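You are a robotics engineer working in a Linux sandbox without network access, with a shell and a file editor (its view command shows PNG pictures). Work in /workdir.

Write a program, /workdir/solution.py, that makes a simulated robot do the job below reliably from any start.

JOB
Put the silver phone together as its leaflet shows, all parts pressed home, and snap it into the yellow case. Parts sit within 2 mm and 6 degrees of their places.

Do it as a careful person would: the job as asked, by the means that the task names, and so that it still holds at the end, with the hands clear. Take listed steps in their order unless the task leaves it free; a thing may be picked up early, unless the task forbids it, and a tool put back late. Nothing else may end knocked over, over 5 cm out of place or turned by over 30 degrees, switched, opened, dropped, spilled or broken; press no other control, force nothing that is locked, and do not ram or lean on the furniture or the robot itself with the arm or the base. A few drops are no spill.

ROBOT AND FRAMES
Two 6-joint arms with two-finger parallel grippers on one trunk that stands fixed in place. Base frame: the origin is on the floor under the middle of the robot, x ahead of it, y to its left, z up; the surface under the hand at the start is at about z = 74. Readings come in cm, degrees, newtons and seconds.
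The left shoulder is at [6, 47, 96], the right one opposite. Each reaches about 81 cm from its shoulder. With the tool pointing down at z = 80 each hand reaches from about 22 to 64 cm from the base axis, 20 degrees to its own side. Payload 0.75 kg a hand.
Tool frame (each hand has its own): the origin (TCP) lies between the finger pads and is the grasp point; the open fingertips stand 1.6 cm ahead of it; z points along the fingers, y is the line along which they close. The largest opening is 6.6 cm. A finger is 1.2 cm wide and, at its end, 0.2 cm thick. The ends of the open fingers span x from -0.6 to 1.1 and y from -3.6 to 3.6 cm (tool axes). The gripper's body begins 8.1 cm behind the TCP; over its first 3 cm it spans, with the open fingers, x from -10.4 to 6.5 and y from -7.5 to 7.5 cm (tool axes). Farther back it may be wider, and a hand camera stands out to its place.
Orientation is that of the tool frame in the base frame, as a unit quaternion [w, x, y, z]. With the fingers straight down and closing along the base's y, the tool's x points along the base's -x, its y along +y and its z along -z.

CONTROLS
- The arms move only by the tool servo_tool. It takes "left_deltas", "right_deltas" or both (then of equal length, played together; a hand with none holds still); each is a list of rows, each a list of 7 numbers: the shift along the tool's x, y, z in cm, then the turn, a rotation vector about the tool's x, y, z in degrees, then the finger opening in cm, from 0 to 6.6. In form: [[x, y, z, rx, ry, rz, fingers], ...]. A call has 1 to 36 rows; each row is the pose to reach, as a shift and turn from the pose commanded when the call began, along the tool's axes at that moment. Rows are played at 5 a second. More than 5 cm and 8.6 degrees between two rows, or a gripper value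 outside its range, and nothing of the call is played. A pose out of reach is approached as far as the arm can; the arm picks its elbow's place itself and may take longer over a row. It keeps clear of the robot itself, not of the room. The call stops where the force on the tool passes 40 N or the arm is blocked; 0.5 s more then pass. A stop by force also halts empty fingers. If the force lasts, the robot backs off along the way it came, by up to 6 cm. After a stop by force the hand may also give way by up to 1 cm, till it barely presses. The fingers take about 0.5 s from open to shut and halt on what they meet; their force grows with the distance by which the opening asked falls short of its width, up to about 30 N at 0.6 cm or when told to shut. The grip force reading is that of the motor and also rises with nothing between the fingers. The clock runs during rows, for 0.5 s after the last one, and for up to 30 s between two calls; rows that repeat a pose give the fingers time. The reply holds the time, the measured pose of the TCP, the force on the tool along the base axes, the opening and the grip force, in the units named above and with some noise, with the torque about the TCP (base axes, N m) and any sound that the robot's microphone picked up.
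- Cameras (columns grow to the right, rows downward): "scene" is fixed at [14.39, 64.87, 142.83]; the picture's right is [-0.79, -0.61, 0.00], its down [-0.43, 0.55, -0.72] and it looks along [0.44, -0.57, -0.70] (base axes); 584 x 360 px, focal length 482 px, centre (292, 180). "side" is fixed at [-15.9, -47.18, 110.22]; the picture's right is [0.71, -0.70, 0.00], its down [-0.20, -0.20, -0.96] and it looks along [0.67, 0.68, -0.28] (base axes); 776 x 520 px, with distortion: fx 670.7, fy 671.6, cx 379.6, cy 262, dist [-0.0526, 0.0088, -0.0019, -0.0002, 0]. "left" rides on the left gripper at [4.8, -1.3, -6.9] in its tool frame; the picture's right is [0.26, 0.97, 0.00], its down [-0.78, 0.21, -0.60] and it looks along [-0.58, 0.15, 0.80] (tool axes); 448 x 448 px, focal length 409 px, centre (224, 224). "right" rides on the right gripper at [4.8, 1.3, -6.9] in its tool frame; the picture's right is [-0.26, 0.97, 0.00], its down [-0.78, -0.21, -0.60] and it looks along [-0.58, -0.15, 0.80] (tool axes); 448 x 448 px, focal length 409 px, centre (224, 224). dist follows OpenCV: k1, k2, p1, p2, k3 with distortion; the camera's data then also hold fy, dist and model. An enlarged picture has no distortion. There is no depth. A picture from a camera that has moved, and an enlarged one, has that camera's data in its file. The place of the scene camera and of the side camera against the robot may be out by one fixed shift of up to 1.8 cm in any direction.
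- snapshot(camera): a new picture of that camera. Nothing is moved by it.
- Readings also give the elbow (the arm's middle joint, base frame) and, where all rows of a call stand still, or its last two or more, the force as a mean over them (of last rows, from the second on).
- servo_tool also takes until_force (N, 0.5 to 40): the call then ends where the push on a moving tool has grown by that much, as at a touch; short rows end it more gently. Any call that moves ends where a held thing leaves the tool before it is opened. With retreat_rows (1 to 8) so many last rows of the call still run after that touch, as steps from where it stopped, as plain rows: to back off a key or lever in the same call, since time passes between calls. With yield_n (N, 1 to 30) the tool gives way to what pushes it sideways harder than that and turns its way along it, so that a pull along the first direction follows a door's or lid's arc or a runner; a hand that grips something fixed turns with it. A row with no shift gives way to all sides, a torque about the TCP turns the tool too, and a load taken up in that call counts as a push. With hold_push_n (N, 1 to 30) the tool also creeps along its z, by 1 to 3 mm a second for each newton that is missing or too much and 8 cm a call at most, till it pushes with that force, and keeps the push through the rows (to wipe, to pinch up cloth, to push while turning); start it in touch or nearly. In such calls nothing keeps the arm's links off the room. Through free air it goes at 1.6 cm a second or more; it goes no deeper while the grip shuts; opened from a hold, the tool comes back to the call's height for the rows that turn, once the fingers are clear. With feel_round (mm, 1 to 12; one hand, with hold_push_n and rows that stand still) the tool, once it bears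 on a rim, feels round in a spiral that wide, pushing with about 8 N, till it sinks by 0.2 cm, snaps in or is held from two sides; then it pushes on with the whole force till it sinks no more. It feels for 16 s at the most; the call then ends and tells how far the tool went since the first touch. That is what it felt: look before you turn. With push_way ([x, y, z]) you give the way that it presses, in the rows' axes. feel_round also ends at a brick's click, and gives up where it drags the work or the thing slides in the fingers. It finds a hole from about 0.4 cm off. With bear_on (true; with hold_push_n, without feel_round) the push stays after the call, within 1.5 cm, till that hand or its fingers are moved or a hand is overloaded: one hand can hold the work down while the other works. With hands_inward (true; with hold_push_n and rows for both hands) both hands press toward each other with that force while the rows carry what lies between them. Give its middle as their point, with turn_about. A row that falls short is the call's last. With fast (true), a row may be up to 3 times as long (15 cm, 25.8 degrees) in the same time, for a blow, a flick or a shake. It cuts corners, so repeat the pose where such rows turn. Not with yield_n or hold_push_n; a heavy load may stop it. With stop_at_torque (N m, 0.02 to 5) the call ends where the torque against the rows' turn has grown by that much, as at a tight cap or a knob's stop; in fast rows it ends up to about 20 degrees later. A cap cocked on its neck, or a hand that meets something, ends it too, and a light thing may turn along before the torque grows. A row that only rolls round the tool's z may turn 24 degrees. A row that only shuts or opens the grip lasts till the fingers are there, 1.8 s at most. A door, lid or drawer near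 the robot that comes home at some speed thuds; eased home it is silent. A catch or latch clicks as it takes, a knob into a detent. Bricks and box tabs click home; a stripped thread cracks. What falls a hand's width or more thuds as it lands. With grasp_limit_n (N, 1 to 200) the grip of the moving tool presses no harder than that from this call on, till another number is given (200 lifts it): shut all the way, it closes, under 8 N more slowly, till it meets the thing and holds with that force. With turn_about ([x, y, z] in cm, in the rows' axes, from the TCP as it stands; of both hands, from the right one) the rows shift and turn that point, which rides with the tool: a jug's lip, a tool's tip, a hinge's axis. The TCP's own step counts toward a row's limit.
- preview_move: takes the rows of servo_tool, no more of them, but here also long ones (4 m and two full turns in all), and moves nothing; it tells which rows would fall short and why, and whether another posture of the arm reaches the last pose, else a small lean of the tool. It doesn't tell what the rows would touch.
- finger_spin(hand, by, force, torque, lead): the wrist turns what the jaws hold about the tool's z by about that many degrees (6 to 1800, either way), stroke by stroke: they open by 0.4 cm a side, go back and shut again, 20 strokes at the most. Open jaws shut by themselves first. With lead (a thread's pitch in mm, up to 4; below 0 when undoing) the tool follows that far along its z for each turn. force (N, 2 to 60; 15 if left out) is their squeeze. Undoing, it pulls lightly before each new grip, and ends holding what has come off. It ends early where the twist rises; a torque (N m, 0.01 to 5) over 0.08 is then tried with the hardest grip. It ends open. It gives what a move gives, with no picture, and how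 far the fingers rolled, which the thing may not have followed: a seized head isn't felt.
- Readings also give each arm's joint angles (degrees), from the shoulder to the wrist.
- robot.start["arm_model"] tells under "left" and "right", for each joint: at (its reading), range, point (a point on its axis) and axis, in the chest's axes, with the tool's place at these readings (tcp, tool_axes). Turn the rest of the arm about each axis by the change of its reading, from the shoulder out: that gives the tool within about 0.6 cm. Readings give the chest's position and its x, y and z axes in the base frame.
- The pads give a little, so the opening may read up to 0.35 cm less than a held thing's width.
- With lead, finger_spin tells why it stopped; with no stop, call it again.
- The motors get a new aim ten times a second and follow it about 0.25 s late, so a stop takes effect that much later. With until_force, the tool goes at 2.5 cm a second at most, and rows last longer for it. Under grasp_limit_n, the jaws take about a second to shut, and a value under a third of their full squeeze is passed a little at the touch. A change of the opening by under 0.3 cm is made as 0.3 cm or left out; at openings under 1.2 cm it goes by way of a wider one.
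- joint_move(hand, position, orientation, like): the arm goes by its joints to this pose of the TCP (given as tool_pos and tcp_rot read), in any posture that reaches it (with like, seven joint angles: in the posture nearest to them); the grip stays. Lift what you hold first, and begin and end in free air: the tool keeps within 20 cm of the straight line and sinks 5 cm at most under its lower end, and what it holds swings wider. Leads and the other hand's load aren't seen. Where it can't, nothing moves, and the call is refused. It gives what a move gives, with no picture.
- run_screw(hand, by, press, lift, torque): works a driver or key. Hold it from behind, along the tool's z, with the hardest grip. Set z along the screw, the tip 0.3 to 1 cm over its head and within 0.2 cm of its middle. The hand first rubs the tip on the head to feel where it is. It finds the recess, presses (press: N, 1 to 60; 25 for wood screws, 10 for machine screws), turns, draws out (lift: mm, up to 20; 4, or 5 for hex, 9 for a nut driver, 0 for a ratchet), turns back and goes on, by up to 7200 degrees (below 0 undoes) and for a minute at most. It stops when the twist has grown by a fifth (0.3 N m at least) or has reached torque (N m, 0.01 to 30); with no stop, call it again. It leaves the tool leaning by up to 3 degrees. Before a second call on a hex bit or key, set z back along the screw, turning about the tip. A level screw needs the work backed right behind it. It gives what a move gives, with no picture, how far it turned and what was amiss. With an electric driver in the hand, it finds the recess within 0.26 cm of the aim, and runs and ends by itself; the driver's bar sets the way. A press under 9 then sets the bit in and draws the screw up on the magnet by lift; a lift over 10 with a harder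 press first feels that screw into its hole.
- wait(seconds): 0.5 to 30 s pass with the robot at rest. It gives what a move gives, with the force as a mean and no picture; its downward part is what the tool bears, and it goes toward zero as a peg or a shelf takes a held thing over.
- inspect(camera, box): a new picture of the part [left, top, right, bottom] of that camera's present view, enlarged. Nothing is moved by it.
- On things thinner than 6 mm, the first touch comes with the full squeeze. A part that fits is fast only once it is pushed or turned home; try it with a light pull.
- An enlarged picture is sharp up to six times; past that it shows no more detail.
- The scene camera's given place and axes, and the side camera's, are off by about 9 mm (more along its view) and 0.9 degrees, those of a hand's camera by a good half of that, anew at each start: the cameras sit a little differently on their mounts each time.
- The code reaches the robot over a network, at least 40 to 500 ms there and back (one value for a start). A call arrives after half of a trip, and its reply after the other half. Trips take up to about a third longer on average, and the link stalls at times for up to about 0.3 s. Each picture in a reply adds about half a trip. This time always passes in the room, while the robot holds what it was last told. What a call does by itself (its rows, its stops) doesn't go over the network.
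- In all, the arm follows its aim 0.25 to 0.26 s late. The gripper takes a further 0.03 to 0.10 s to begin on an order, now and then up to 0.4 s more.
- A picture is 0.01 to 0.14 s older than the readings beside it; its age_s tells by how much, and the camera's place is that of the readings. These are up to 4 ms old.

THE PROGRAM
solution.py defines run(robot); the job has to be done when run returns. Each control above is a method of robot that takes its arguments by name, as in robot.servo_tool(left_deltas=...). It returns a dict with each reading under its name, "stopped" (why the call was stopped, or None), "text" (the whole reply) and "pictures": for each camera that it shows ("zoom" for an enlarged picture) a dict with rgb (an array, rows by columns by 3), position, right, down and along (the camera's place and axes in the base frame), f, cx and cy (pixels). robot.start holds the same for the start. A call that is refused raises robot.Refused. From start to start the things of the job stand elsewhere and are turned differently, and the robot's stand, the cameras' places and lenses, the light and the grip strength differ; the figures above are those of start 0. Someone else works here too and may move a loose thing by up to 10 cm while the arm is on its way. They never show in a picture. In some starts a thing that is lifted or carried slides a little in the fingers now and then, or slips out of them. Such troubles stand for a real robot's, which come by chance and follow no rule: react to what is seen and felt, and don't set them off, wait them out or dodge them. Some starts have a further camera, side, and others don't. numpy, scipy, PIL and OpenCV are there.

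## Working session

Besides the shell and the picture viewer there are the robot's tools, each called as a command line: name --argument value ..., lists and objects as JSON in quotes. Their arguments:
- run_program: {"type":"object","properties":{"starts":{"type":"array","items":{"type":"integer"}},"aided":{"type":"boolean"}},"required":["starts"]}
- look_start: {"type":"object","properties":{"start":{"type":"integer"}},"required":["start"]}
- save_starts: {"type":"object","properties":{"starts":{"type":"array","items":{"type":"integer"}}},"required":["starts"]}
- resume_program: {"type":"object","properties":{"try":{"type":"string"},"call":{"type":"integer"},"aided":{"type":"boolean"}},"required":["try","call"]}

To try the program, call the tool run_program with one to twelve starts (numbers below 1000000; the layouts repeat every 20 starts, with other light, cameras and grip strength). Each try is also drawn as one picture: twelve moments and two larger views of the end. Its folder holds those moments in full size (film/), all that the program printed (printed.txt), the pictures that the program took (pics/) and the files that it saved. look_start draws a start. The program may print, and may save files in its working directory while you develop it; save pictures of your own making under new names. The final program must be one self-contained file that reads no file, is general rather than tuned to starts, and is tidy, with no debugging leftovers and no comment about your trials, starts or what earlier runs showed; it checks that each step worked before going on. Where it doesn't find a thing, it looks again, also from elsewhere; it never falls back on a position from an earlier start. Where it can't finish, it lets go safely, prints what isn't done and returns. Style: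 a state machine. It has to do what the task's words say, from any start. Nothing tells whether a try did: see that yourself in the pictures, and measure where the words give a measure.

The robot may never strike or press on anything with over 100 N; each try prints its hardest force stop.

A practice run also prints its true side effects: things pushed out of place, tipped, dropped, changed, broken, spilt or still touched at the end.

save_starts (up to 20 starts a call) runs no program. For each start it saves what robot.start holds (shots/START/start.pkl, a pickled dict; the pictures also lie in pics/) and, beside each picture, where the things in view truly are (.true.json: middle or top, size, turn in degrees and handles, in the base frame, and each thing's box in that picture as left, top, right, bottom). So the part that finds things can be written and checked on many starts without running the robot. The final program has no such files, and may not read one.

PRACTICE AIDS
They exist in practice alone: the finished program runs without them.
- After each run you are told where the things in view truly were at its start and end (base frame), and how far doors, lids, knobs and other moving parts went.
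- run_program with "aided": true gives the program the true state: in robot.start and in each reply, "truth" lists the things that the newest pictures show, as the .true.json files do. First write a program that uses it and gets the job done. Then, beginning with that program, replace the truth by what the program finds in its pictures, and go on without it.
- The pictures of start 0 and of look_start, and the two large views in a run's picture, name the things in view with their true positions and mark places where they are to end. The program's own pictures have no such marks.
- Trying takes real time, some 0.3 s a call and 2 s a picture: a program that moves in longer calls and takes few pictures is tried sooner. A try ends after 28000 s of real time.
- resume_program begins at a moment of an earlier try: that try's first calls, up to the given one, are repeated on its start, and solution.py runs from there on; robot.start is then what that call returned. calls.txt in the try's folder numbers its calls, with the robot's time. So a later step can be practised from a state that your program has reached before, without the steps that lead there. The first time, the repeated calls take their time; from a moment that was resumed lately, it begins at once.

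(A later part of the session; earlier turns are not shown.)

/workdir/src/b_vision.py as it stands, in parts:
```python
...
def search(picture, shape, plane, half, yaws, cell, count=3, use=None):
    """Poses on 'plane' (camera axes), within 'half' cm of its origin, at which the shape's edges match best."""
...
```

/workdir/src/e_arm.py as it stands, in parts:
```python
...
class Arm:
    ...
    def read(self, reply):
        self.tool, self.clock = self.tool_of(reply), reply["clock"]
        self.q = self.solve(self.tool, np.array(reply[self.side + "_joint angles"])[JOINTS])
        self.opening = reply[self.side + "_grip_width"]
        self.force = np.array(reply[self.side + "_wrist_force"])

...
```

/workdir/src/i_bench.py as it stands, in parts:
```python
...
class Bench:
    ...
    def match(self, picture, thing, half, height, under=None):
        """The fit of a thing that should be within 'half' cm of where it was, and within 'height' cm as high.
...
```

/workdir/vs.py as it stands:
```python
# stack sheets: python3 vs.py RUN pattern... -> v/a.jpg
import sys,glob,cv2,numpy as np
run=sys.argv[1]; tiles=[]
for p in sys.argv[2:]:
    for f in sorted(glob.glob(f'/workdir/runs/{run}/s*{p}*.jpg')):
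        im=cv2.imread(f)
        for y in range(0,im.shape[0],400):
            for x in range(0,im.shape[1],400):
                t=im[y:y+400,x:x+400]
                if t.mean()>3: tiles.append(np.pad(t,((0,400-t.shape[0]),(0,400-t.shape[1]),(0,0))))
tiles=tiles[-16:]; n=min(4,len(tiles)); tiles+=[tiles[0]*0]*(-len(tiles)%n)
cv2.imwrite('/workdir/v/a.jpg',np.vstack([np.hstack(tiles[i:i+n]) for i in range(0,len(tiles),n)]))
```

```bash
cd /workdir && python3 vs.py 073_start84 0549_choose 0559_grasp && cp v/a.jpg v/b.jpg && python3 vs.py 073_start85 0261_choose 0389_grasp; cat src/g_find.py; sed -n 41,275p src/b_vision.py
```

```text
# ---------------------------------------------------------------- finding things in a hand's pictures

ADRIFT = np.array([1.5, 1.5, 0.8, 8, 8, 6])     # how little is known of a thing that may lie on others
FLAT = np.array([1.5, 1.5, 0.03, 0.1, 0.1, 6])  # and of one that lies flat on something known


def camera_of(picture):
    return picture.arm.hand_at(picture.q) @ picture.arm.mount


def middle_of(picture):
    """The spot of the table in the middle of the picture."""
    C = camera_of(picture)
    return C[:3, 3] + C[:3, 2] * (TABLE - C[2, 3]) / C[2, 2]


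def refine(picture, shape, guess, spread, reach):
    """Fits the shape from this guess, whose edges may be 'reach' cm out."""
    finest = max(0.02, 1.5 * guess[2, 3] / picture.f)
    steps = max(3, math.ceil(math.log(max(reach, finest) / finest) / math.log(1.7)) + 1)
    return fit([picture], shape, guess, spread, np.geomspace(max(reach, finest), finest, steps))


def hunt(picture, thing, plane, half, swing, lifts, spread, count=3, coarse=1.0, shape=None):
    """Fits of the thing, the best first, within 'half' cm and 'swing' degrees of a pose on or near a plane (base frame)."""
    shape, plane = shape or thing.shape, inv(camera_of(picture)) @ plane
    cell = coarse * max(0.04 + 0.012 * thing.size.max() * min(1, half / 3), 1.6 * norm(plane[:3, 3]) / picture.f)
    step = math.degrees(3.5 * cell / norm(thing.size[:2]))
    swing = min(swing, thing.turns / 2)
    yaws = np.linspace(-swing, swing, 2 * math.ceil(swing / step) + 1)
    seeds = [seed for lift in lifts for seed in search(picture, shape, plane @ pose((0, 0, lift)), half, yaws, cell, count)]
    seeds.sort(key=lambda seed: -seed[0])
    fits = [refine(picture, shape, T, spread, 2.5 * cell) for _, T in seeds[:count + len(lifts) // 2] if T[2, 3] > 3]
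    return sorted(fits, key=lambda found: -found.merit)


def is_plain(picture, thing, T):
    """Whether the top of the thing, at this pose in the camera's axes, is all of one colour."""
    view, clear = from_above(picture, T @ pose((0, 0, thing.size[2])), thing.size[:2].min() / 2 - 0.15, 0.05)
    return clear.mean() > 0.5 and view[clear].std(0).max() < 10


def right_way_round(picture, thing, found, spread):
    """The best of the ways in which the thing's outline could lie there."""
    square = thing.size[0] < 1.4 * thing.size[1] and thing.size[1] < 1.4 * thing.size[0]
    turns = [turn for turn in range(0, thing.turns, 90 if square else 180) if turn]
    twins = [refine(picture, thing.shape, found.T @ flat(0, 0, 0, turn), spread, 0.12) for turn in turns]
    as_before = lambda twin: thing.T is not None and not thing.half_seen and abs(yaw_of(inv(thing.T) @ camera_of(picture) @ twin.T)) < 45
    return max([found] + twins, key=lambda twin: twin.merit + 0.04 * as_before(twin))
class Shape:
    """Points along a thing's outlines, and the blocks (low and high corner) of it that can hide them."""

    def __init__(self, outlines, spacing, blocks=(), counts=None):
        rows, self.tags, self.counts = [], [], []
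        for o in outlines:
            for a, b in zip(o.corners, np.roll(o.corners, -1, axis=0)):
                length = norm(b - a)
                n = counts[len(self.counts)] if counts else int(length / spacing + 0.5) * (length > 0.17)
                self.counts.append(n)
                for k in range(n):
                    along = (b - a) / length
                    p = (a + b) / 2 + along * (k - (n - 1) / 2) * (length - min(0.1, length / 2)) / n
                    rows.append([*p, o.z, o.z if o.foot is None else o.foot, along[1], -along[0],
                                 -1 if o.hollow else 1, KEYS.index(o.contrast), o.weight])
                    self.tags.append(o.tag)
        rows = np.array(rows)
        self.top, self.foot, self.side = rows[:, :3], rows[:, 3], rows[:, 6]
        self.out = np.c_[rows[:, 4:6], np.zeros(len(rows))]
        self.along = np.cross([0, 0, 1], self.out)
        self.key, self.weight = rows[:, 7].astype(int), rows[:, 8]
        self.tags = np.array(self.tags)
        self.blocks = np.array(blocks, float).reshape(-1, 2, 3)

    def seen_from(self, eye):
        """The edge points as they show from this place, and which of them are in plain view."""
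        points = self.top.copy()
        facing = self.side * np.einsum("ij,ij->i", eye - points, self.out) > 0
        points[facing, 2] = self.foot[facing]
        return points, ~hidden(points, eye, self.blocks)


def hidden(points, eye, blocks):
    ray = eye - points
    ray[np.abs(ray) < 1e-9] = 1e-9
    gone = np.zeros(len(points), bool)
    for low, high in blocks:
        a, b = (low + 0.01 - points) / ray, (high - 0.01 - points) / ray
        gone |= np.maximum(np.minimum(a, b).max(1), 0) < np.maximum(a, b).min(1)
    return gone


class Picture:
    """A picture, the pixels that show the room rather than the hand, and its camera's given pose."""

    def __init__(self, data):
        self.rgb = np.asarray(data["rgb"], np.float32)
        self.f, self.centre = data["f"], np.array([data["cx"], data["cy"]]) - 0.5
        axes = np.array([data["right"], data["down"], data["along"]]).T
        self.given = pose(data["position"], Rotation.from_matrix(axes).as_matrix())
        self.clear = np.ones(self.rgb.shape[:2], np.uint8)
        self.blurs = {}

    def project(self, points):
        return self.f * points[..., :2] / np.maximum(points[..., 2:], 0.3) + self.centre

    def blurred(self, level):
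        if level not in self.blurs:
            self.blurs[level] = cv2.GaussianBlur(self.rgb, (0, 0), 0.6 * 2 ** level)
        return self.blurs[level]

    def shows(self, pixels, margin=2):
        h, w = self.clear.shape
        u, v = np.round(pixels).astype(int).T
        inside = (u >= margin) & (u < w - margin) & (v >= margin) & (v < h - margin)
        return inside & (self.clear[v.clip(0, h - 1), u.clip(0, w - 1)] > 0)

    def cover(self, points, grow=0):
        """Marks the hull of these points (camera axes) as hidden."""
        hull = cv2.convexHull(np.round(self.project(points)).clip(-2e4, 2e4).astype(np.int32))
        cv2.fillConvexPoly(self.clear, hull, 0)
        if grow:
            cv2.polylines(self.clear, [hull], True, 0, int(2 * grow))

    def cover_beyond(self, normal):
        """Marks as hidden what lies behind the plane through the camera that has this normal."""
        v, u = np.ogrid[:self.clear.shape[0], :self.clear.shape[1]]
        self.clear[normal[0] * (u - self.centre[0]) + normal[1] * (v - self.centre[1]) + normal[2] * self.f < 0] = 0


def find_edges(picture, points, along, out, key, reach):
    """Looks across each edge (camera axes), up to 'reach' cm or 2 px to both sides.

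    Gives the pixels found, the directions across, the contrast there and the reach in pixels."""
    pixels = picture.project(points)
    way = picture.project(points + 0.01 * along) - pixels
    way /= np.linalg.norm(way, axis=1, keepdims=True) + 1e-12
    across = np.c_[way[:, 1], -way[:, 0]]
    across *= np.sign(np.einsum("ij,ij->i", across, picture.project(points + 0.01 * out) - pixels) + 1e-12)[:, None]
    span = max(2.0, reach * picture.f / np.median(points[:, 2]))
    level = max(0, round(math.log2(span / 5)))
    step = 0.5 * 2 ** level
    n = int(span / step) + 1
    offsets = np.arange(-n - 2, n + 3) * step
    profile = 0
    for side in (-2, 0, 2):
        grid = (pixels + side * step * way)[:, None] + offsets[None, :, None] * across[:, None]
        profile = profile + cv2.remap(picture.blurred(level), grid.astype(np.float32), None, cv2.INTER_CUBIC,
                                      borderMode=cv2.BORDER_REPLICATE) / 3
    gain = np.clip(100 / (profile.mean((1, 2), keepdims=True) + 1), 1, 2.2)       # for edges that lie in shadow
    change = (profile[:, :-2] - profile[:, 2:]) * 2.5 * gain
    response = np.where((key == 0)[:, None], np.linalg.norm(change, axis=2) * 0.577,
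                        np.einsum("ijk,ik->ij", change, WEIGHTS[key]))
    left, mid, right = response[:, :-2], response[:, 1:-1], response[:, 2:]
    peaks = np.where((mid > left) & (mid >= right) & (mid > 0), mid, 0)
    best = np.argmax(np.sqrt(peaks) * np.exp(-0.7 * (offsets[2:-2] / span) ** 2), axis=1)
    i = np.arange(len(points))
    a, b, c = left[i, best], mid[i, best], right[i, best]
    shift = offsets[2:-2][best] + step * np.clip(0.5 * (c - a) / np.maximum(2 * b - a - c, 1e-6), -0.5, 0.5)
    return pixels + shift[:, None] * across, across, peaks[i, best], span


@dataclass
class Fit:
    T: np.ndarray       # the thing in the camera's axes
    score: float        # share of the edges in view that were found where they belong
    seen: float         # share of the edges that are in view
    info: np.ndarray    # inverse covariance of a nudge of T, from the pictures alone
    pull: np.ndarray    # that matrix times the nudge that the pictures alone would ask for
    found: np.ndarray   # for each edge point: 1 found, 0 missing, nan out of view

    @property
    def merit(self):
        return self.score * min(1.0, 0.4 + self.seen)


def fuse(first, second):
    """The pose that best agrees with two fits, which are given in the same axes."""
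    pull = first.pull + second.pull + second.info @ between(first.T, second.T)
    return nudge(first.T, np.linalg.solve(first.info + second.info + np.diag([4, 4, 4, 0.01, 0.01, 0.01]), pull))


def edges_of(pictures, shape, T, reach, use=None):
    """For each picture: the shape's points in view, where their edges were found, and how sure that is."""
    points, visible = shape.seen_from(inv(T)[:3, 3])
    if use is not None:
        visible = visible & use
    inside = carry(T, points)
    for picture in pictures:
        i = np.flatnonzero(visible & picture.shows(picture.project(inside)) & (inside[:, 2] > 2))
        if len(i):
            pixels, across, contrast, span = find_edges(picture, inside[i], shape.along[i] @ T[:3, :3].T,
                                                        shape.out[i] @ T[:3, :3].T, shape.key[i], reach)
            sure = np.clip((contrast - 4) / 12, 0, 1) * picture.shows(pixels)
            yield picture, i, points[i], pixels, across, sure, span


def fit(pictures, shape, guess, spread, reaches=(0.3, 0.15, 0.07, 0.03, 0.015), use=None, start=None):
    """Lays the shape over pictures taken from one place. 'spread' tells how far the guess may be out."""
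    T = (guess if start is None else start).copy()
    prior = np.diag(1 / np.square(spread))
    found = np.full(len(shape.top), np.nan)
    for reach in reaches:
        views = list(edges_of(pictures, shape, T, reach, use))
        for round_ in range(5):
            info, pull = np.zeros((6, 6)), np.zeros(6)
            found[:] = np.nan
            for picture, i, points, pixels, across, sure, span in views:
                inside = carry(T, points)
                miss = np.einsum("ij,ij->i", pixels - picture.project(inside), across)
                slope = np.c_[across, -np.einsum("ij,ij->i", across, inside[:, :2]) / inside[:, 2]]
                slope = slope * (picture.f / inside[:, 2:]) @ T[:3, :3]
                J = np.c_[slope, np.radians(np.cross(points, slope))]
                scale = max(0.35, span * (0.5, 0.35, 0.25, 0.18, 0.18)[round_])
                w = shape.weight[i] * sure / (1 + (miss / scale) ** 2) ** 2 / (1.5 * scale) ** 2
                info += J.T @ (w[:, None] * J)
                pull += J.T @ (w * miss)
                near = np.abs(miss) < np.maximum(0.9, 0.02 * picture.f / inside[:, 2])
                found[i] = np.fmax(found[i], near * sure)
            step = np.linalg.solve(info + prior, pull + prior @ between(T, guess))
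            T, pull = nudge(T, step), pull - info @ step
    shown = ~np.isnan(found)
    score = np.average(found[shown], weights=shape.weight[shown]) if shown.any() else 0.0
    return Fit(T, float(score), float(shape.weight[shown].sum() / shape.weight.sum()), info, pull, found)


def from_above(picture, plane, half, cell):
    """The picture as a map of the x-y plane of 'plane' (camera axes), and which cells of it are in view."""
    n = 2 * int(half / cell) + 1
    K = np.array([[picture.f, 0, picture.centre[0]], [0, picture.f, picture.centre[1]], [0, 0, 1]])
    H = K @ plane[:3, [0, 1, 3]] @ np.array([[cell, 0, -(n // 2) * cell], [0, cell, -(n // 2) * cell], [0, 0, 1]])
    level = max(0, round(math.log2(0.7 * cell * picture.f / max(plane[2, 3], 8))))
    flags = cv2.INTER_LINEAR | cv2.WARP_INVERSE_MAP
    view = cv2.warpPerspective(picture.blurred(level), H, (n, n), flags=flags, borderMode=cv2.BORDER_REPLICATE)
    clear = cv2.warpPerspective(picture.clear * 255, H, (n, n), flags=flags) > 250
    v, u = np.mgrid[:n, :n]
    return view, clear & (H[2, 0] * u + H[2, 1] * v + H[2, 2] > 2)


def search(picture, shape, plane, half, yaws, cell, count=3, use=None):
    """Poses on 'plane' (camera axes), within 'half' cm of its origin, at which the shape's edges match best."""
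    eye = inv(plane)[:3, 3]
    level = float(np.median(shape.top[:, 2]))
    pad = int((np.linalg.norm(shape.top[:, :2], axis=1).max() + 1) / cell) + 2
    n = 2 * int(half / cell) + 1
    view, clear = from_above(picture, plane @ pose((0, 0, level)), (n // 2 + pad + 0.5) * cell, cell)
    clear = cv2.erode(clear.astype(np.uint8), np.ones((3, 3), np.uint8))
    gx, gy = cv2.Sobel(view, cv2.CV_32F, 1, 0) / 4, cv2.Sobel(view, cv2.CV_32F, 0, 1) / 4
    maps = {}

    def response(key, sector):
        sector %= 12 if key == 0 else 24
        if (key, sector) not in maps:
            c, s = math.cos(sector * math.pi / 12), math.sin(sector * math.pi / 12)
            if key == 0:
                size = np.sqrt((gx * gx + gy * gy).mean(2))
                part = np.sqrt(np.square(c * gx + s * gy).mean(2))
            else:
                x, y = gx @ WEIGHTS[key], gy @ WEIGHTS[key]
                size, part = np.hypot(x, y), np.maximum(-(c * x + s * y), 0)
            match = ((part / (size + 1e-3)) ** 8 * size / (size + 12) * clear).astype(np.float32)
            maps[key, sector] = 0.5 * (match + cv2.dilate(match, np.ones((3, 3), np.uint8))) + 0.15 * (1 - clear)
        return maps[key, sector]

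    best, best_yaw = np.zeros((n, n), np.float32), np.zeros((n, n), np.float32)
    for yaw in yaws:
        turn = flat(0, 0, 0, yaw)
        points, visible = shape.seen_from(carry(inv(turn), eye))
        i = np.flatnonzero(visible if use is None else visible & use)
        i = i[np.linspace(0, len(i) - 1, min(len(i), 130)).astype(int)]
        points, out = carry(turn, points[i]), shape.out[i] @ turn[:3, :3].T
        spots = points[:, :2] + (points[:, :2] - eye[:2]) * (points[:, 2:] - level) / (eye[2] - points[:, 2:])
        spots = np.round(spots / cell).astype(int).clip(-pad, pad) + pad
        sectors = np.round(np.arctan2(out[:, 1], out[:, 0]) * 12 / math.pi).astype(int)
        total = np.zeros((n, n), np.float32)
        for (u, v), key, sector, w in zip(spots, shape.key[i], sectors, shape.weight[i] / shape.weight[i].sum()):
            total += np.float32(w) * response(key, sector)[v:v + n, u:u + n]
        best_yaw[total > best] = yaw
        best = np.maximum(best, total)
    results = []
    for _ in range(count):
        v, u = np.unravel_index(np.argmax(best), best.shape)
        results.append((float(best[v, u]), plane @ flat((u - n // 2) * cell, (v - n // 2) * cell, 0, best_yaw[v, u])))
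        cv2.circle(best, (int(u), int(v)), max(2, pad // 5), 0, -1)
    return results
```

View /workdir/v/b.jpg

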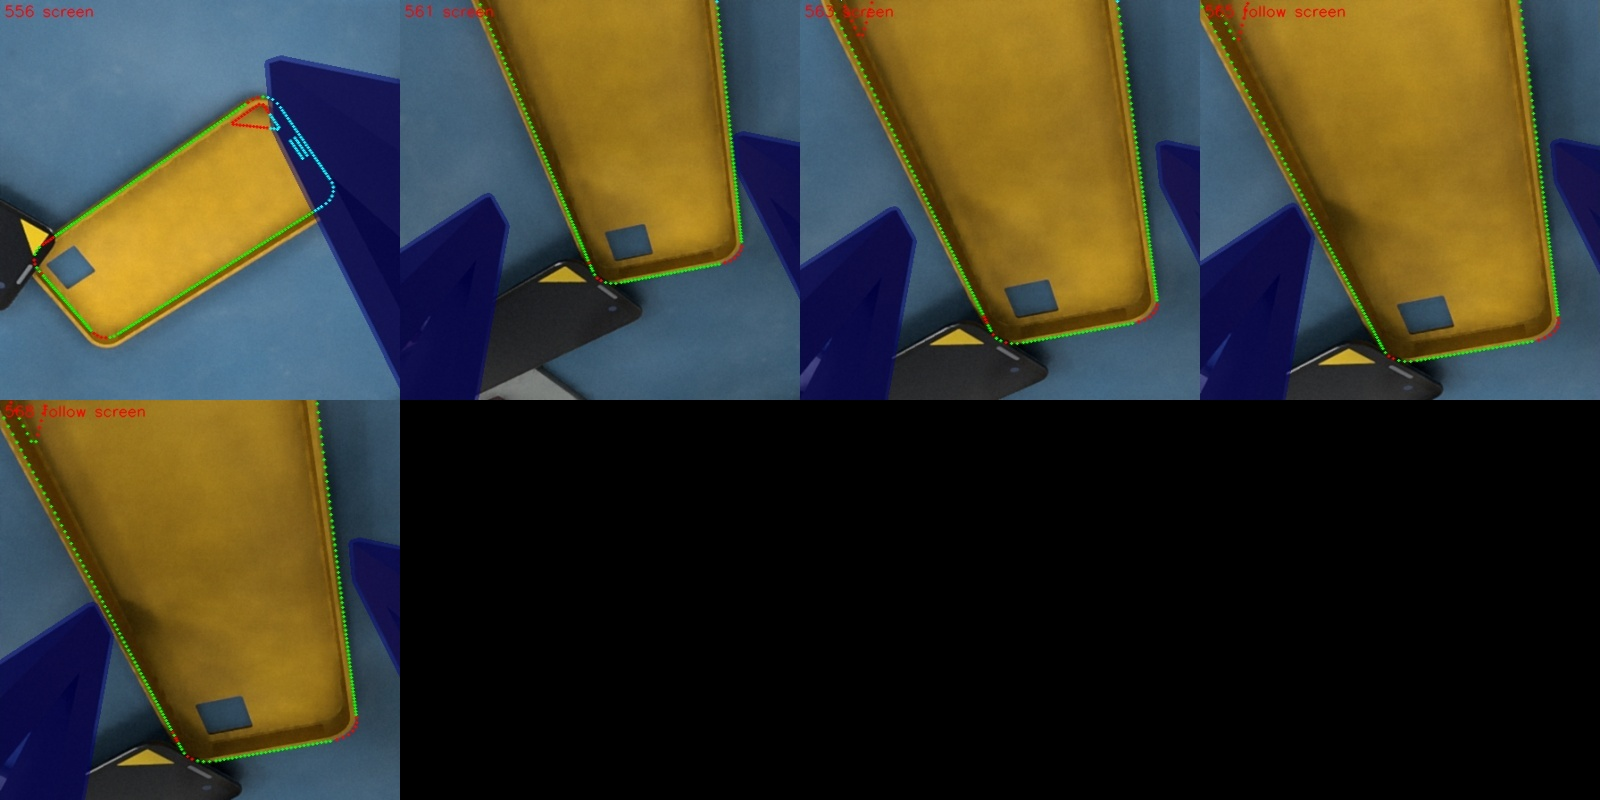

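View /workdir/v/a.jpg

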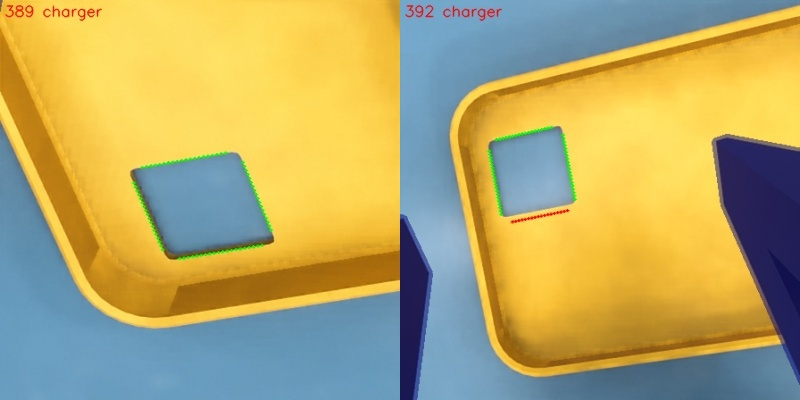

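```bash
cd /workdir && cat > t51.py <<'E'
import glob,re,collections
car=collections.Counter(); slip=collections.defaultdict(list)
for f in sorted(glob.glob('runs/0*/log.txt')):
    n=int(f[5:8])
    if n<46: continue
    L=open(f).read().split('\n'); key=None; plan=''
    for i,l in enumerate(L):
        m=re.match(r'  plan (\w+)',l)
        if m: key=m.group(1); plan=l
        if re.search(r'\] t=\d+ (\w+)',l): st=re.search(r'\] t=\d+ (\w+)',l).group(1)
        if st=='GRASP' and re.search(r't=\d+ GRASP',l): car[key]+=1
        if 'TROUBLE' in l and ('left the tool' in l or 'slipped' in l):
            nxt=next((x for x in L[i:i+14] if f'see {key}' in x),'')
            t=re.search(r'z\[.*',nxt); b=re.search(r'lean (\S+).*bite (\S+)',plan)
            slip[key].append(f"{f[5:-8]} {st} {re.search(r'row .d*',l).group(0) if 'row' in l else ''} l{b.group(1)} b{b.group(2)} -> {t.group(0) if t else '?'}")
for k in car:
    print(k,len(slip[k]),'/',car[k])
    for s in slip[k]: print('    ',s)
E
python3 t51.py
```

```text
Traceback (most recent call last):
  File "/workdir/t51.py", line 15, in <module>
    slip[key].append(f"{f[5:-8]} {st} {re.search(r'row .d*',l).group(0) if 'row' in l else ''} l{b.group(1)} b{b.group(2)} -> {t.group(0) if t else '?'}")
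                                                                                                 ^^^^^^^
AttributeError: 'NoneType' object has no attribute 'group'
```

```bash
cd /workdir && wc -l src/*.py && cat src/d_things.py && cat src/g_find.py
```

```text
    74 src/a_geom.py
   275 src/b_vision.py
    61 src/c_fingers.py
   203 src/d_things.py
   255 src/e_arm.py
    61 src/f_map.py
    51 src/g_find.py
    67 src/h_chart.py
   358 src/i_bench.py
   223 src/j_plan.py
   402 src/k_job.py
  2030 total


# ---------------------------------------------------------------- the things of the job
# Each thing's origin is the middle of its underside. Once put together, all have their axes alike.

TABLE = 74.0
BOARD_TOP, RISER_TOP = 0.47, 1.3            # parts lie ready on foam risers, which stand on two boards
FLOOR, RIB, RIM = 0.107, 0.337, 0.626       # heights within the frame
CASE_FLOOR, CASE_WALL = 0.15, 0.86
DOWN = pose(turn=np.diag([-1.0, 1, -1]))    # a hand that points down
OPEN = 6.6
LEANS = (0, 12, -12, 22, -22, 29, -29, 35, -35)

POCKETS = {
    "camera": (-5.151, 1.252, 1.768, 2.271), "earpiece": (-5.150, -1.248, 1.467, 2.170),
    "logic": (-2.901, 0, 2.267, 5.069), "battery": (1.293, 0, 5.762, 5.068), "speaker": (5.191, 1.530, 1.667, 1.708),
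    "charger": (5.189, -0.231, 1.664, 1.526), "motor": (5.190, -1.761, 1.664, 1.224),
}


@dataclass
class Grasp:
    hand: np.ndarray        # in the thing's axes
    width: float
    opening: float          # of the jaws on their way down
    lean: float
    bite: float             # how far the fingertips reach down the sides
    cost: float


def grasps(outline, turns, bite, shifts=(0,), wall=None, drawback=0, rooms=(1.4, 0.7, 0.3)):
    """Ways to take a block with this outline between the fingertips: across its whole width, or by one wall that thick."""
    middle, size = outline.corners.mean(0), np.ptp(outline.corners, axis=0)
    for turn, shift, lean in itertools.product(turns, shifts, LEANS):
        width = size[1 if turn % 180 == 0 else 0]
        for side in (0,) if wall is None else (-1, 1):
            place = (shift, side * (width - (wall or 0)) / 2, 0.3 * abs(math.sin(math.radians(lean))) - bite)
            hand = flat(*middle, outline.z, turn) @ pose(place, rot([0, lean, 0])) @ DOWN
            cost = drawback + 0.06 * abs(lean) + 0.25 * abs(shift)
            for room in rooms:
                yield Grasp(hand, wall or width, min(OPEN, (wall or width) + room), lean, bite, cost + 0.55 / room - 0.39)


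def block(corners, low, high):
    return [[*corners.min(0), low], [*corners.max(0), high]]


def walls(sx, sy, thick, height):
    x, y = sx / 2, sy / 2
    return [[[-x, -y, 0], [x, thick - y, height]], [[-x, y - thick, 0], [x, y, height]],
            [[-x, -y, 0], [thick - x, y, height]], [[x - thick, -y, 0], [x, y, height]]]


def ribs(sx, sy):
    """The frame's inside, but for its pockets."""
    xs = sorted({-sx / 2, sx / 2, *[round(x + side * w / 2, 1) for x, _, w, _ in POCKETS.values() for side in (-1, 1)]})
        cuts = [y + side * h / 2 for x, y, w, h in POCKETS.values() if abs(a + b - 2 * x) < w for side in (-1, 1)]
        ys = sorted([-sy / 2, sy / 2, *cuts])
        yield from ([[a, c, 0], [b, d, RIB]] for c, d in zip(ys[::2], ys[1::2]))


class Thing:
    """How a thing looks (outlines, blocks), what room it takes (solids), how it is held and where it belongs."""

    def __init__(self, key, name, size, outlines, spacing, blocks=(), solids=None, turns=360):
        self.key, self.name, self.size, self.turns = key, name, np.array(size), turns
        self.outlines, self.blocks, self.spacing = outlines, list(blocks), spacing
        self.shape = Shape(outlines, spacing, blocks)
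        self.solids = solids or [block(box(0, 0, *size[:2]), 0, size[2])]
        self.grasps, self.squeeze, self.snaps = [], 10, True
        self.slack = np.array((0.2, 2) if self.wide else (0.12, 3))     # cm and degrees by which a push may find it off its seat
        self.base, self.seat, self.drop = None, None, 0.0
        self.T, self.lost, self.level, self.half_seen = None, True, False, False
        self.face_down, self.reverse = False, None      # shape, solids, grasps and symmetry the other way up

    def belongs(self, base, place, drop):
        """Its seat in another thing, and the least height over that seat from which it is let go."""
        self.base, self.seat, self.drop = base, pose(place), drop

    @property
    def wide(self):
        return self.size.max() > 10

    def corners(self, grow=0.0):
        x, y, h = self.size[0] / 2 + grow, self.size[1] / 2 + grow, self.size[2]
        return np.array([(a, b, c) for c in (0, h) for a, b in [(x, y), (-x, y), (-x, -y), (x, -y)]])

    def footprint(self, grow=0.0, T=None):
        return carry(self.T if T is None else T, self.corners(grow)[:4])[:, :2].astype(np.float32)

    def turn_over(self):
        """From now on the thing is taken to lie the other way up."""
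        (self.shape, self.solids, self.grasps, self.turns), self.reverse = self.reverse, (self.shape, self.solids, self.grasps, self.turns)
        self.face_down = not self.face_down

    def outlines_beside(self, part):
        """Those that still show with this part in its seat."""
        return [o for o in self.outlines if part.key not in (o.tag, "screen")]

    def take_in(self, part):
        """From now on the part is a piece of this thing."""
        x, y, z = part.seat[:3, 3]
        added = part.outlines if part.size.max() > 5.5 else part.outlines[1:]
        self.outlines = self.outlines_beside(part) + [
            replace(o, corners=o.corners + (x, y), z=o.z + z, foot=o.foot and o.foot + z) for o in added]
        self.shape = Shape(self.outlines, self.spacing, self.blocks)
        self.solids = self.solids + list(np.array(part.solids) + (x, y, z))
        self.size[2] = max(self.size[2], z + part.size[2])
        self.grasps = [grasp for grasp in self.grasps if grasp.width > 1]       # now too heavy to be held by one wall


def make_board():
    return Thing("board", "parts board", (17, 17, BOARD_TOP), [Outline(box(0, 0, 17, 17, 0.4), BOARD_TOP, "light")], 0.4, turns=90)


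def make_riser(size):
    """The foam under a part of this size."""
    sx, sy, height = size[0] - 0.5, size[1] - 0.5, RISER_TOP - BOARD_TOP
    return Thing("riser", "riser", (sx, sy, height), [Outline(box(0, 0, sx, sy), height, "pink")], 0.2, turns=180)


def make_case():
    outlines = [Outline(box(0, 0, 13.293, 6.375, 1.12), 0.823, "yellow", 0.243),
                Outline(box(-5.157, 1.247, 1.71, 1.71), 0.17, "blue", 0.128, True, "frame")]
    solids = walls(13.3, 6.38, 0.21, CASE_WALL) + [block(box(0, 0, 13.3, 6.38), 0, CASE_FLOOR)]
    case = Thing("case", "yellow case", (13.3, 6.38, CASE_WALL), outlines, 0.2, walls(13.1, 6.2, 0.12, 0.8), solids)
    case.grasps = [*grasps(outlines[0], (0, 180), 0.42, (0, -2, 2, -4, 4), 0.2), *grasps(outlines[0], (90, 270), 0.42, wall=0.2)]
    case.squeeze = 20
    return case


def make_frame(case):
    outlines = [Outline(box(*place), RIB, "light", FLOOR, True, key) for key, place in POCKETS.items()]
    outlines += [Outline(box(-2.901, 0, 1.206, 3.008), FLOOR, "warm", tag="logic"),
                 Outline(disc(-5.150, 1.252, 0.606), FLOOR, "dark", tag="camera"),
                 Outline(box(0, 0, 12.46, 5.56, 0.75), RIM, "dark"),
                 Outline(box(0, 0, 12.78, 5.885, 0.9), RIM, "warm", weight=0.5)]
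    rim = walls(12.78, 5.885, 0.16, RIM)
    bends = [block(np.array([(6.3, 2.85), corner]) * sides, 0, RIM)
             for corner in [(5.7, 2.67), (5.92, 2.47), (6.11, 2.27)] for sides in itertools.product((1, -1), repeat=2)]
    solids = [*rim, *bends, *ribs(12.78, 5.885), block(outlines[-1].corners, 0, FLOOR)]
    frame = Thing("frame", "phone", (12.78, 5.885, RIM), outlines, 0.15, rim, solids)
    frame.grasps = [*grasps(outlines[-1], (0, 180), 0.43, (0, -1.2, 1.2, -2.4, 2.4)), *grasps(outlines[-1], (0, 180), 0.25, (0.6,), 0.16, 6),
                    *grasps(outlines[-1], (90, 270), 0.3, (-1.4, 1.4), 0.16, 12)]
    frame.squeeze, frame.slack[0] = 22, 0.4
    frame.belongs(case, (0, 0, CASE_FLOOR), CASE_WALL - CASE_FLOOR + 0.13)
    return frame


def make_parts(frame):
    """The parts, in the leaflet's order."""
    def part(key, name, size, outlines, spacing=0.07, raised=(), turns=360, bite=0.29, shifts=(0, -0.3, 0.3)):
        blocks = [block(outlines[k].corners, outlines[0].z, outlines[k].z) for k in raised]
        thing = Thing(key, name, size, outlines, spacing, blocks, turns=turns)
        ways = (0, 180) if size[0] > OPEN else (0, 90, 180, 270)
        thing.grasps = list(grasps(outlines[0], ways, bite, shifts))
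        back = Outline(outlines[0].corners, size[2], "any", size[2] + outlines[0].foot - outlines[0].z)
        thing.reverse = Shape([back], spacing), thing.solids, list(grasps(back, ways, 0.27)), 180
        if key in POCKETS:
            thing.belongs(frame, (*POCKETS[key][:2], FLOOR), RIB - FLOOR + 0.05)
        return thing

    logic = part("logic", "logic board", (2.2, 5.0, 0.29), [
        Outline(box(0, 0, 2.202, 5.004, 0.1), 0.087, "green", 0.05), Outline(box(0, 1.555, 1.815, 1.512), 0.284, "light"),
        Outline(box(-0.403, -0.095, 0.903, 1.295), 0.29, "dark", 0.087, tag="shield", weight=0.3),
        Outline(box(0.601, -0.097, 0.418, 1.315), 0.287, "warm", tag="shield"),
        Outline(box(0.101, -1.951, 1.324, 0.817), 0.278, "red")], 0.1, (1, 2, 3, 4))
    shield = part("shield", "shield lid", (1.9, 1.67, 0.11), [
        Outline(box(0, 0, 1.893, 1.668, 0.15), 0.106, "any", 0.05), Outline(box(-0.468, 0, 0.296, 0.9), 0.21, "yellow", 0.106),
        Outline(box(0.348, 0, 0.875, 0.89), 0.375, "any")], raised=(1, 2))
    earpiece = part("earpiece", "earpiece", (1.4, 2.1, 0.37), [
        Outline(box(0, 0, 1.404, 2.105, 0.1), 0.341, "dark", 0.05, weight=0.3), Outline(box(0, 0, 0.614, 1.414), 0.376, "light"),
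        Outline(box(0, 0, 0.305, 1.106), 0.376, "dark")], turns=180)
    camera = part("camera", "camera module", (1.7, 2.2, 0.42), [
        Outline(box(0, 0, 1.694, 2.192, 0.1), 0.401, "any", 0.05), Outline(box(0.381, 0, 0.865, 0.905), 0.43, "warm"),
        Outline(box(0.6, 0, 0.302, 0.996), 0.431, "dark")])
    charger = part("charger", "charging board", (1.6, 1.46, 0.39), [
        Outline(box(0, 0, 1.605, 1.459, 0.1), 0.096, "navy", 0.05), Outline(box(-0.451, 0, 0.31, 0.92), 0.222, "yellow", 0.096),
        Outline(box(0.351, 0, 0.86, 0.893), 0.396, "warm")], raised=(1, 2))
    for board in (logic, charger):
        board.solids = [block(o.corners, 0, o.z) for o in board.outlines]
    logic.grasps += grasps(logic.outlines[1], (90, 270), 0.18, drawback=3)
    charger.grasps += grasps(charger.outlines[2], (0, 180), 0.28, drawback=2, rooms=(0.3,))
    motor = part("motor", "vibration motor", (1.6, 1.165, 0.37), [
        Outline(box(0, 0, 1.603, 1.166, 0.1), 0.355, "warm", 0.05), Outline(box(0, 0, 1.018, 0.617), 0.376, "blue")], turns=180)
    speaker = part("speaker", "loudspeaker", (1.6, 1.64, 0.4), [
        Outline(box(0, 0, 1.601, 1.643, 0.1), 0.378, "dark", 0.05, weight=0.3), Outline(disc(0, 0, 0.614), 0.411, "light"),
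        Outline(disc(0, 0, 0.319)[::2], 0.411, "dark")], turns=180)
    battery = part("battery", "battery", (5.69, 4.99, 0.41), [
        Outline(box(0, 0, 5.69, 4.99, 0.12), 0.413, "red", 0.056), Outline(box(2.353, 0, 0.812, 4.804), 0.413, "green"),
        Outline(box(2.405, -1.207, 0.379, 1.087), 0.413, "dark")], 0.15, bite=0.32, shifts=(0, -0.8, 0.8, -1.6, 1.6))
    screen = part("screen", "screen", (12.64, 5.744, 0.305), [
        Outline(box(0, 0, 12.64, 5.744, 0.8), 0.305, "any", 0.144),
        Outline(np.array([(-5.829, -1.158), (-5.829, -2.594), (-4.331, -2.594)]), 0.305, "yellow"),
        Outline(box(-6.003, 0, 0.213, 1.34, 0.08), 0.305, "light")], 0.15, shifts=(0, -1.2, 1.2, -2.4, 2.4))
    shield.belongs(frame, (-2.9, -0.1, 0.39), 0.1)
    screen.belongs(frame, (0, 0, 0.54), 0.3)
    battery.squeeze = screen.squeeze = 16
    shield.slack[0] = 0.1
    for tight in (earpiece, motor, speaker):
        tight.snaps, tight.slack = False, np.array((0.055, 2.5))
    return [logic, shield, earpiece, camera, charger, motor, speaker, battery, screen]


# ---------------------------------------------------------------- finding things in a hand's pictures

ADRIFT = np.array([1.5, 1.5, 0.8, 8, 8, 6])     # how little is known of a thing that may lie on others
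FLAT = np.array([1.5, 1.5, 0.03, 0.1, 0.1, 6])  # and of one that lies flat on something known


def camera_of(picture):
    return picture.arm.hand_at(picture.q) @ picture.arm.mount


def middle_of(picture):
    """The spot of the table in the middle of the picture."""
    C = camera_of(picture)
    return C[:3, 3] + C[:3, 2] * (TABLE - C[2, 3]) / C[2, 2]


def refine(picture, shape, guess, spread, reach):
    """Fits the shape from this guess, whose edges may be 'reach' cm out."""
    finest = max(0.02, 1.5 * guess[2, 3] / picture.f)
    steps = max(3, math.ceil(math.log(max(reach, finest) / finest) / math.log(1.7)) + 1)
    return fit([picture], shape, guess, spread, np.geomspace(max(reach, finest), finest, steps))


def hunt(picture, thing, plane, half, swing, lifts, spread, count=3, coarse=1.0, shape=None):
    """Fits of the thing, the best first, within 'half' cm and 'swing' degrees of a pose on or near a plane (base frame)."""
    shape, plane = shape or thing.shape, inv(camera_of(picture)) @ plane
    cell = coarse * max(0.04 + 0.012 * thing.size.max() * min(1, half / 3), 1.6 * norm(plane[:3, 3]) / picture.f)
    step = math.degrees(3.5 * cell / norm(thing.size[:2]))
    swing = min(swing, thing.turns / 2)
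    yaws = np.linspace(-swing, swing, 2 * math.ceil(swing / step) + 1)
    seeds = [seed for lift in lifts for seed in search(picture, shape, plane @ pose((0, 0, lift)), half, yaws, cell, count)]
    seeds.sort(key=lambda seed: -seed[0])
    fits = [refine(picture, shape, T, spread, 2.5 * cell) for _, T in seeds[:count + len(lifts) // 2] if T[2, 3] > 3]
    return sorted(fits, key=lambda found: -found.merit)


def is_plain(picture, thing, T):
    """Whether the top of the thing, at this pose in the camera's axes, is all of one colour."""
    view, clear = from_above(picture, T @ pose((0, 0, thing.size[2])), thing.size[:2].min() / 2 - 0.15, 0.05)
    return clear.mean() > 0.5 and view[clear].std(0).max() < 10


def right_way_round(picture, thing, found, spread):
    """The best of the ways in which the thing's outline could lie there."""
    square = thing.size[0] < 1.4 * thing.size[1] and thing.size[1] < 1.4 * thing.size[0]
    turns = [turn for turn in range(0, thing.turns, 90 if square else 180) if turn]
    twins = [refine(picture, thing.shape, found.T @ flat(0, 0, 0, turn), spread, 0.12) for turn in turns]
    as_before = lambda twin: thing.T is not None and not thing.half_seen and abs(yaw_of(inv(thing.T) @ camera_of(picture) @ twin.T)) < 45
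    return max([found] + twins, key=lambda twin: twin.merit + 0.04 * as_before(twin))
```

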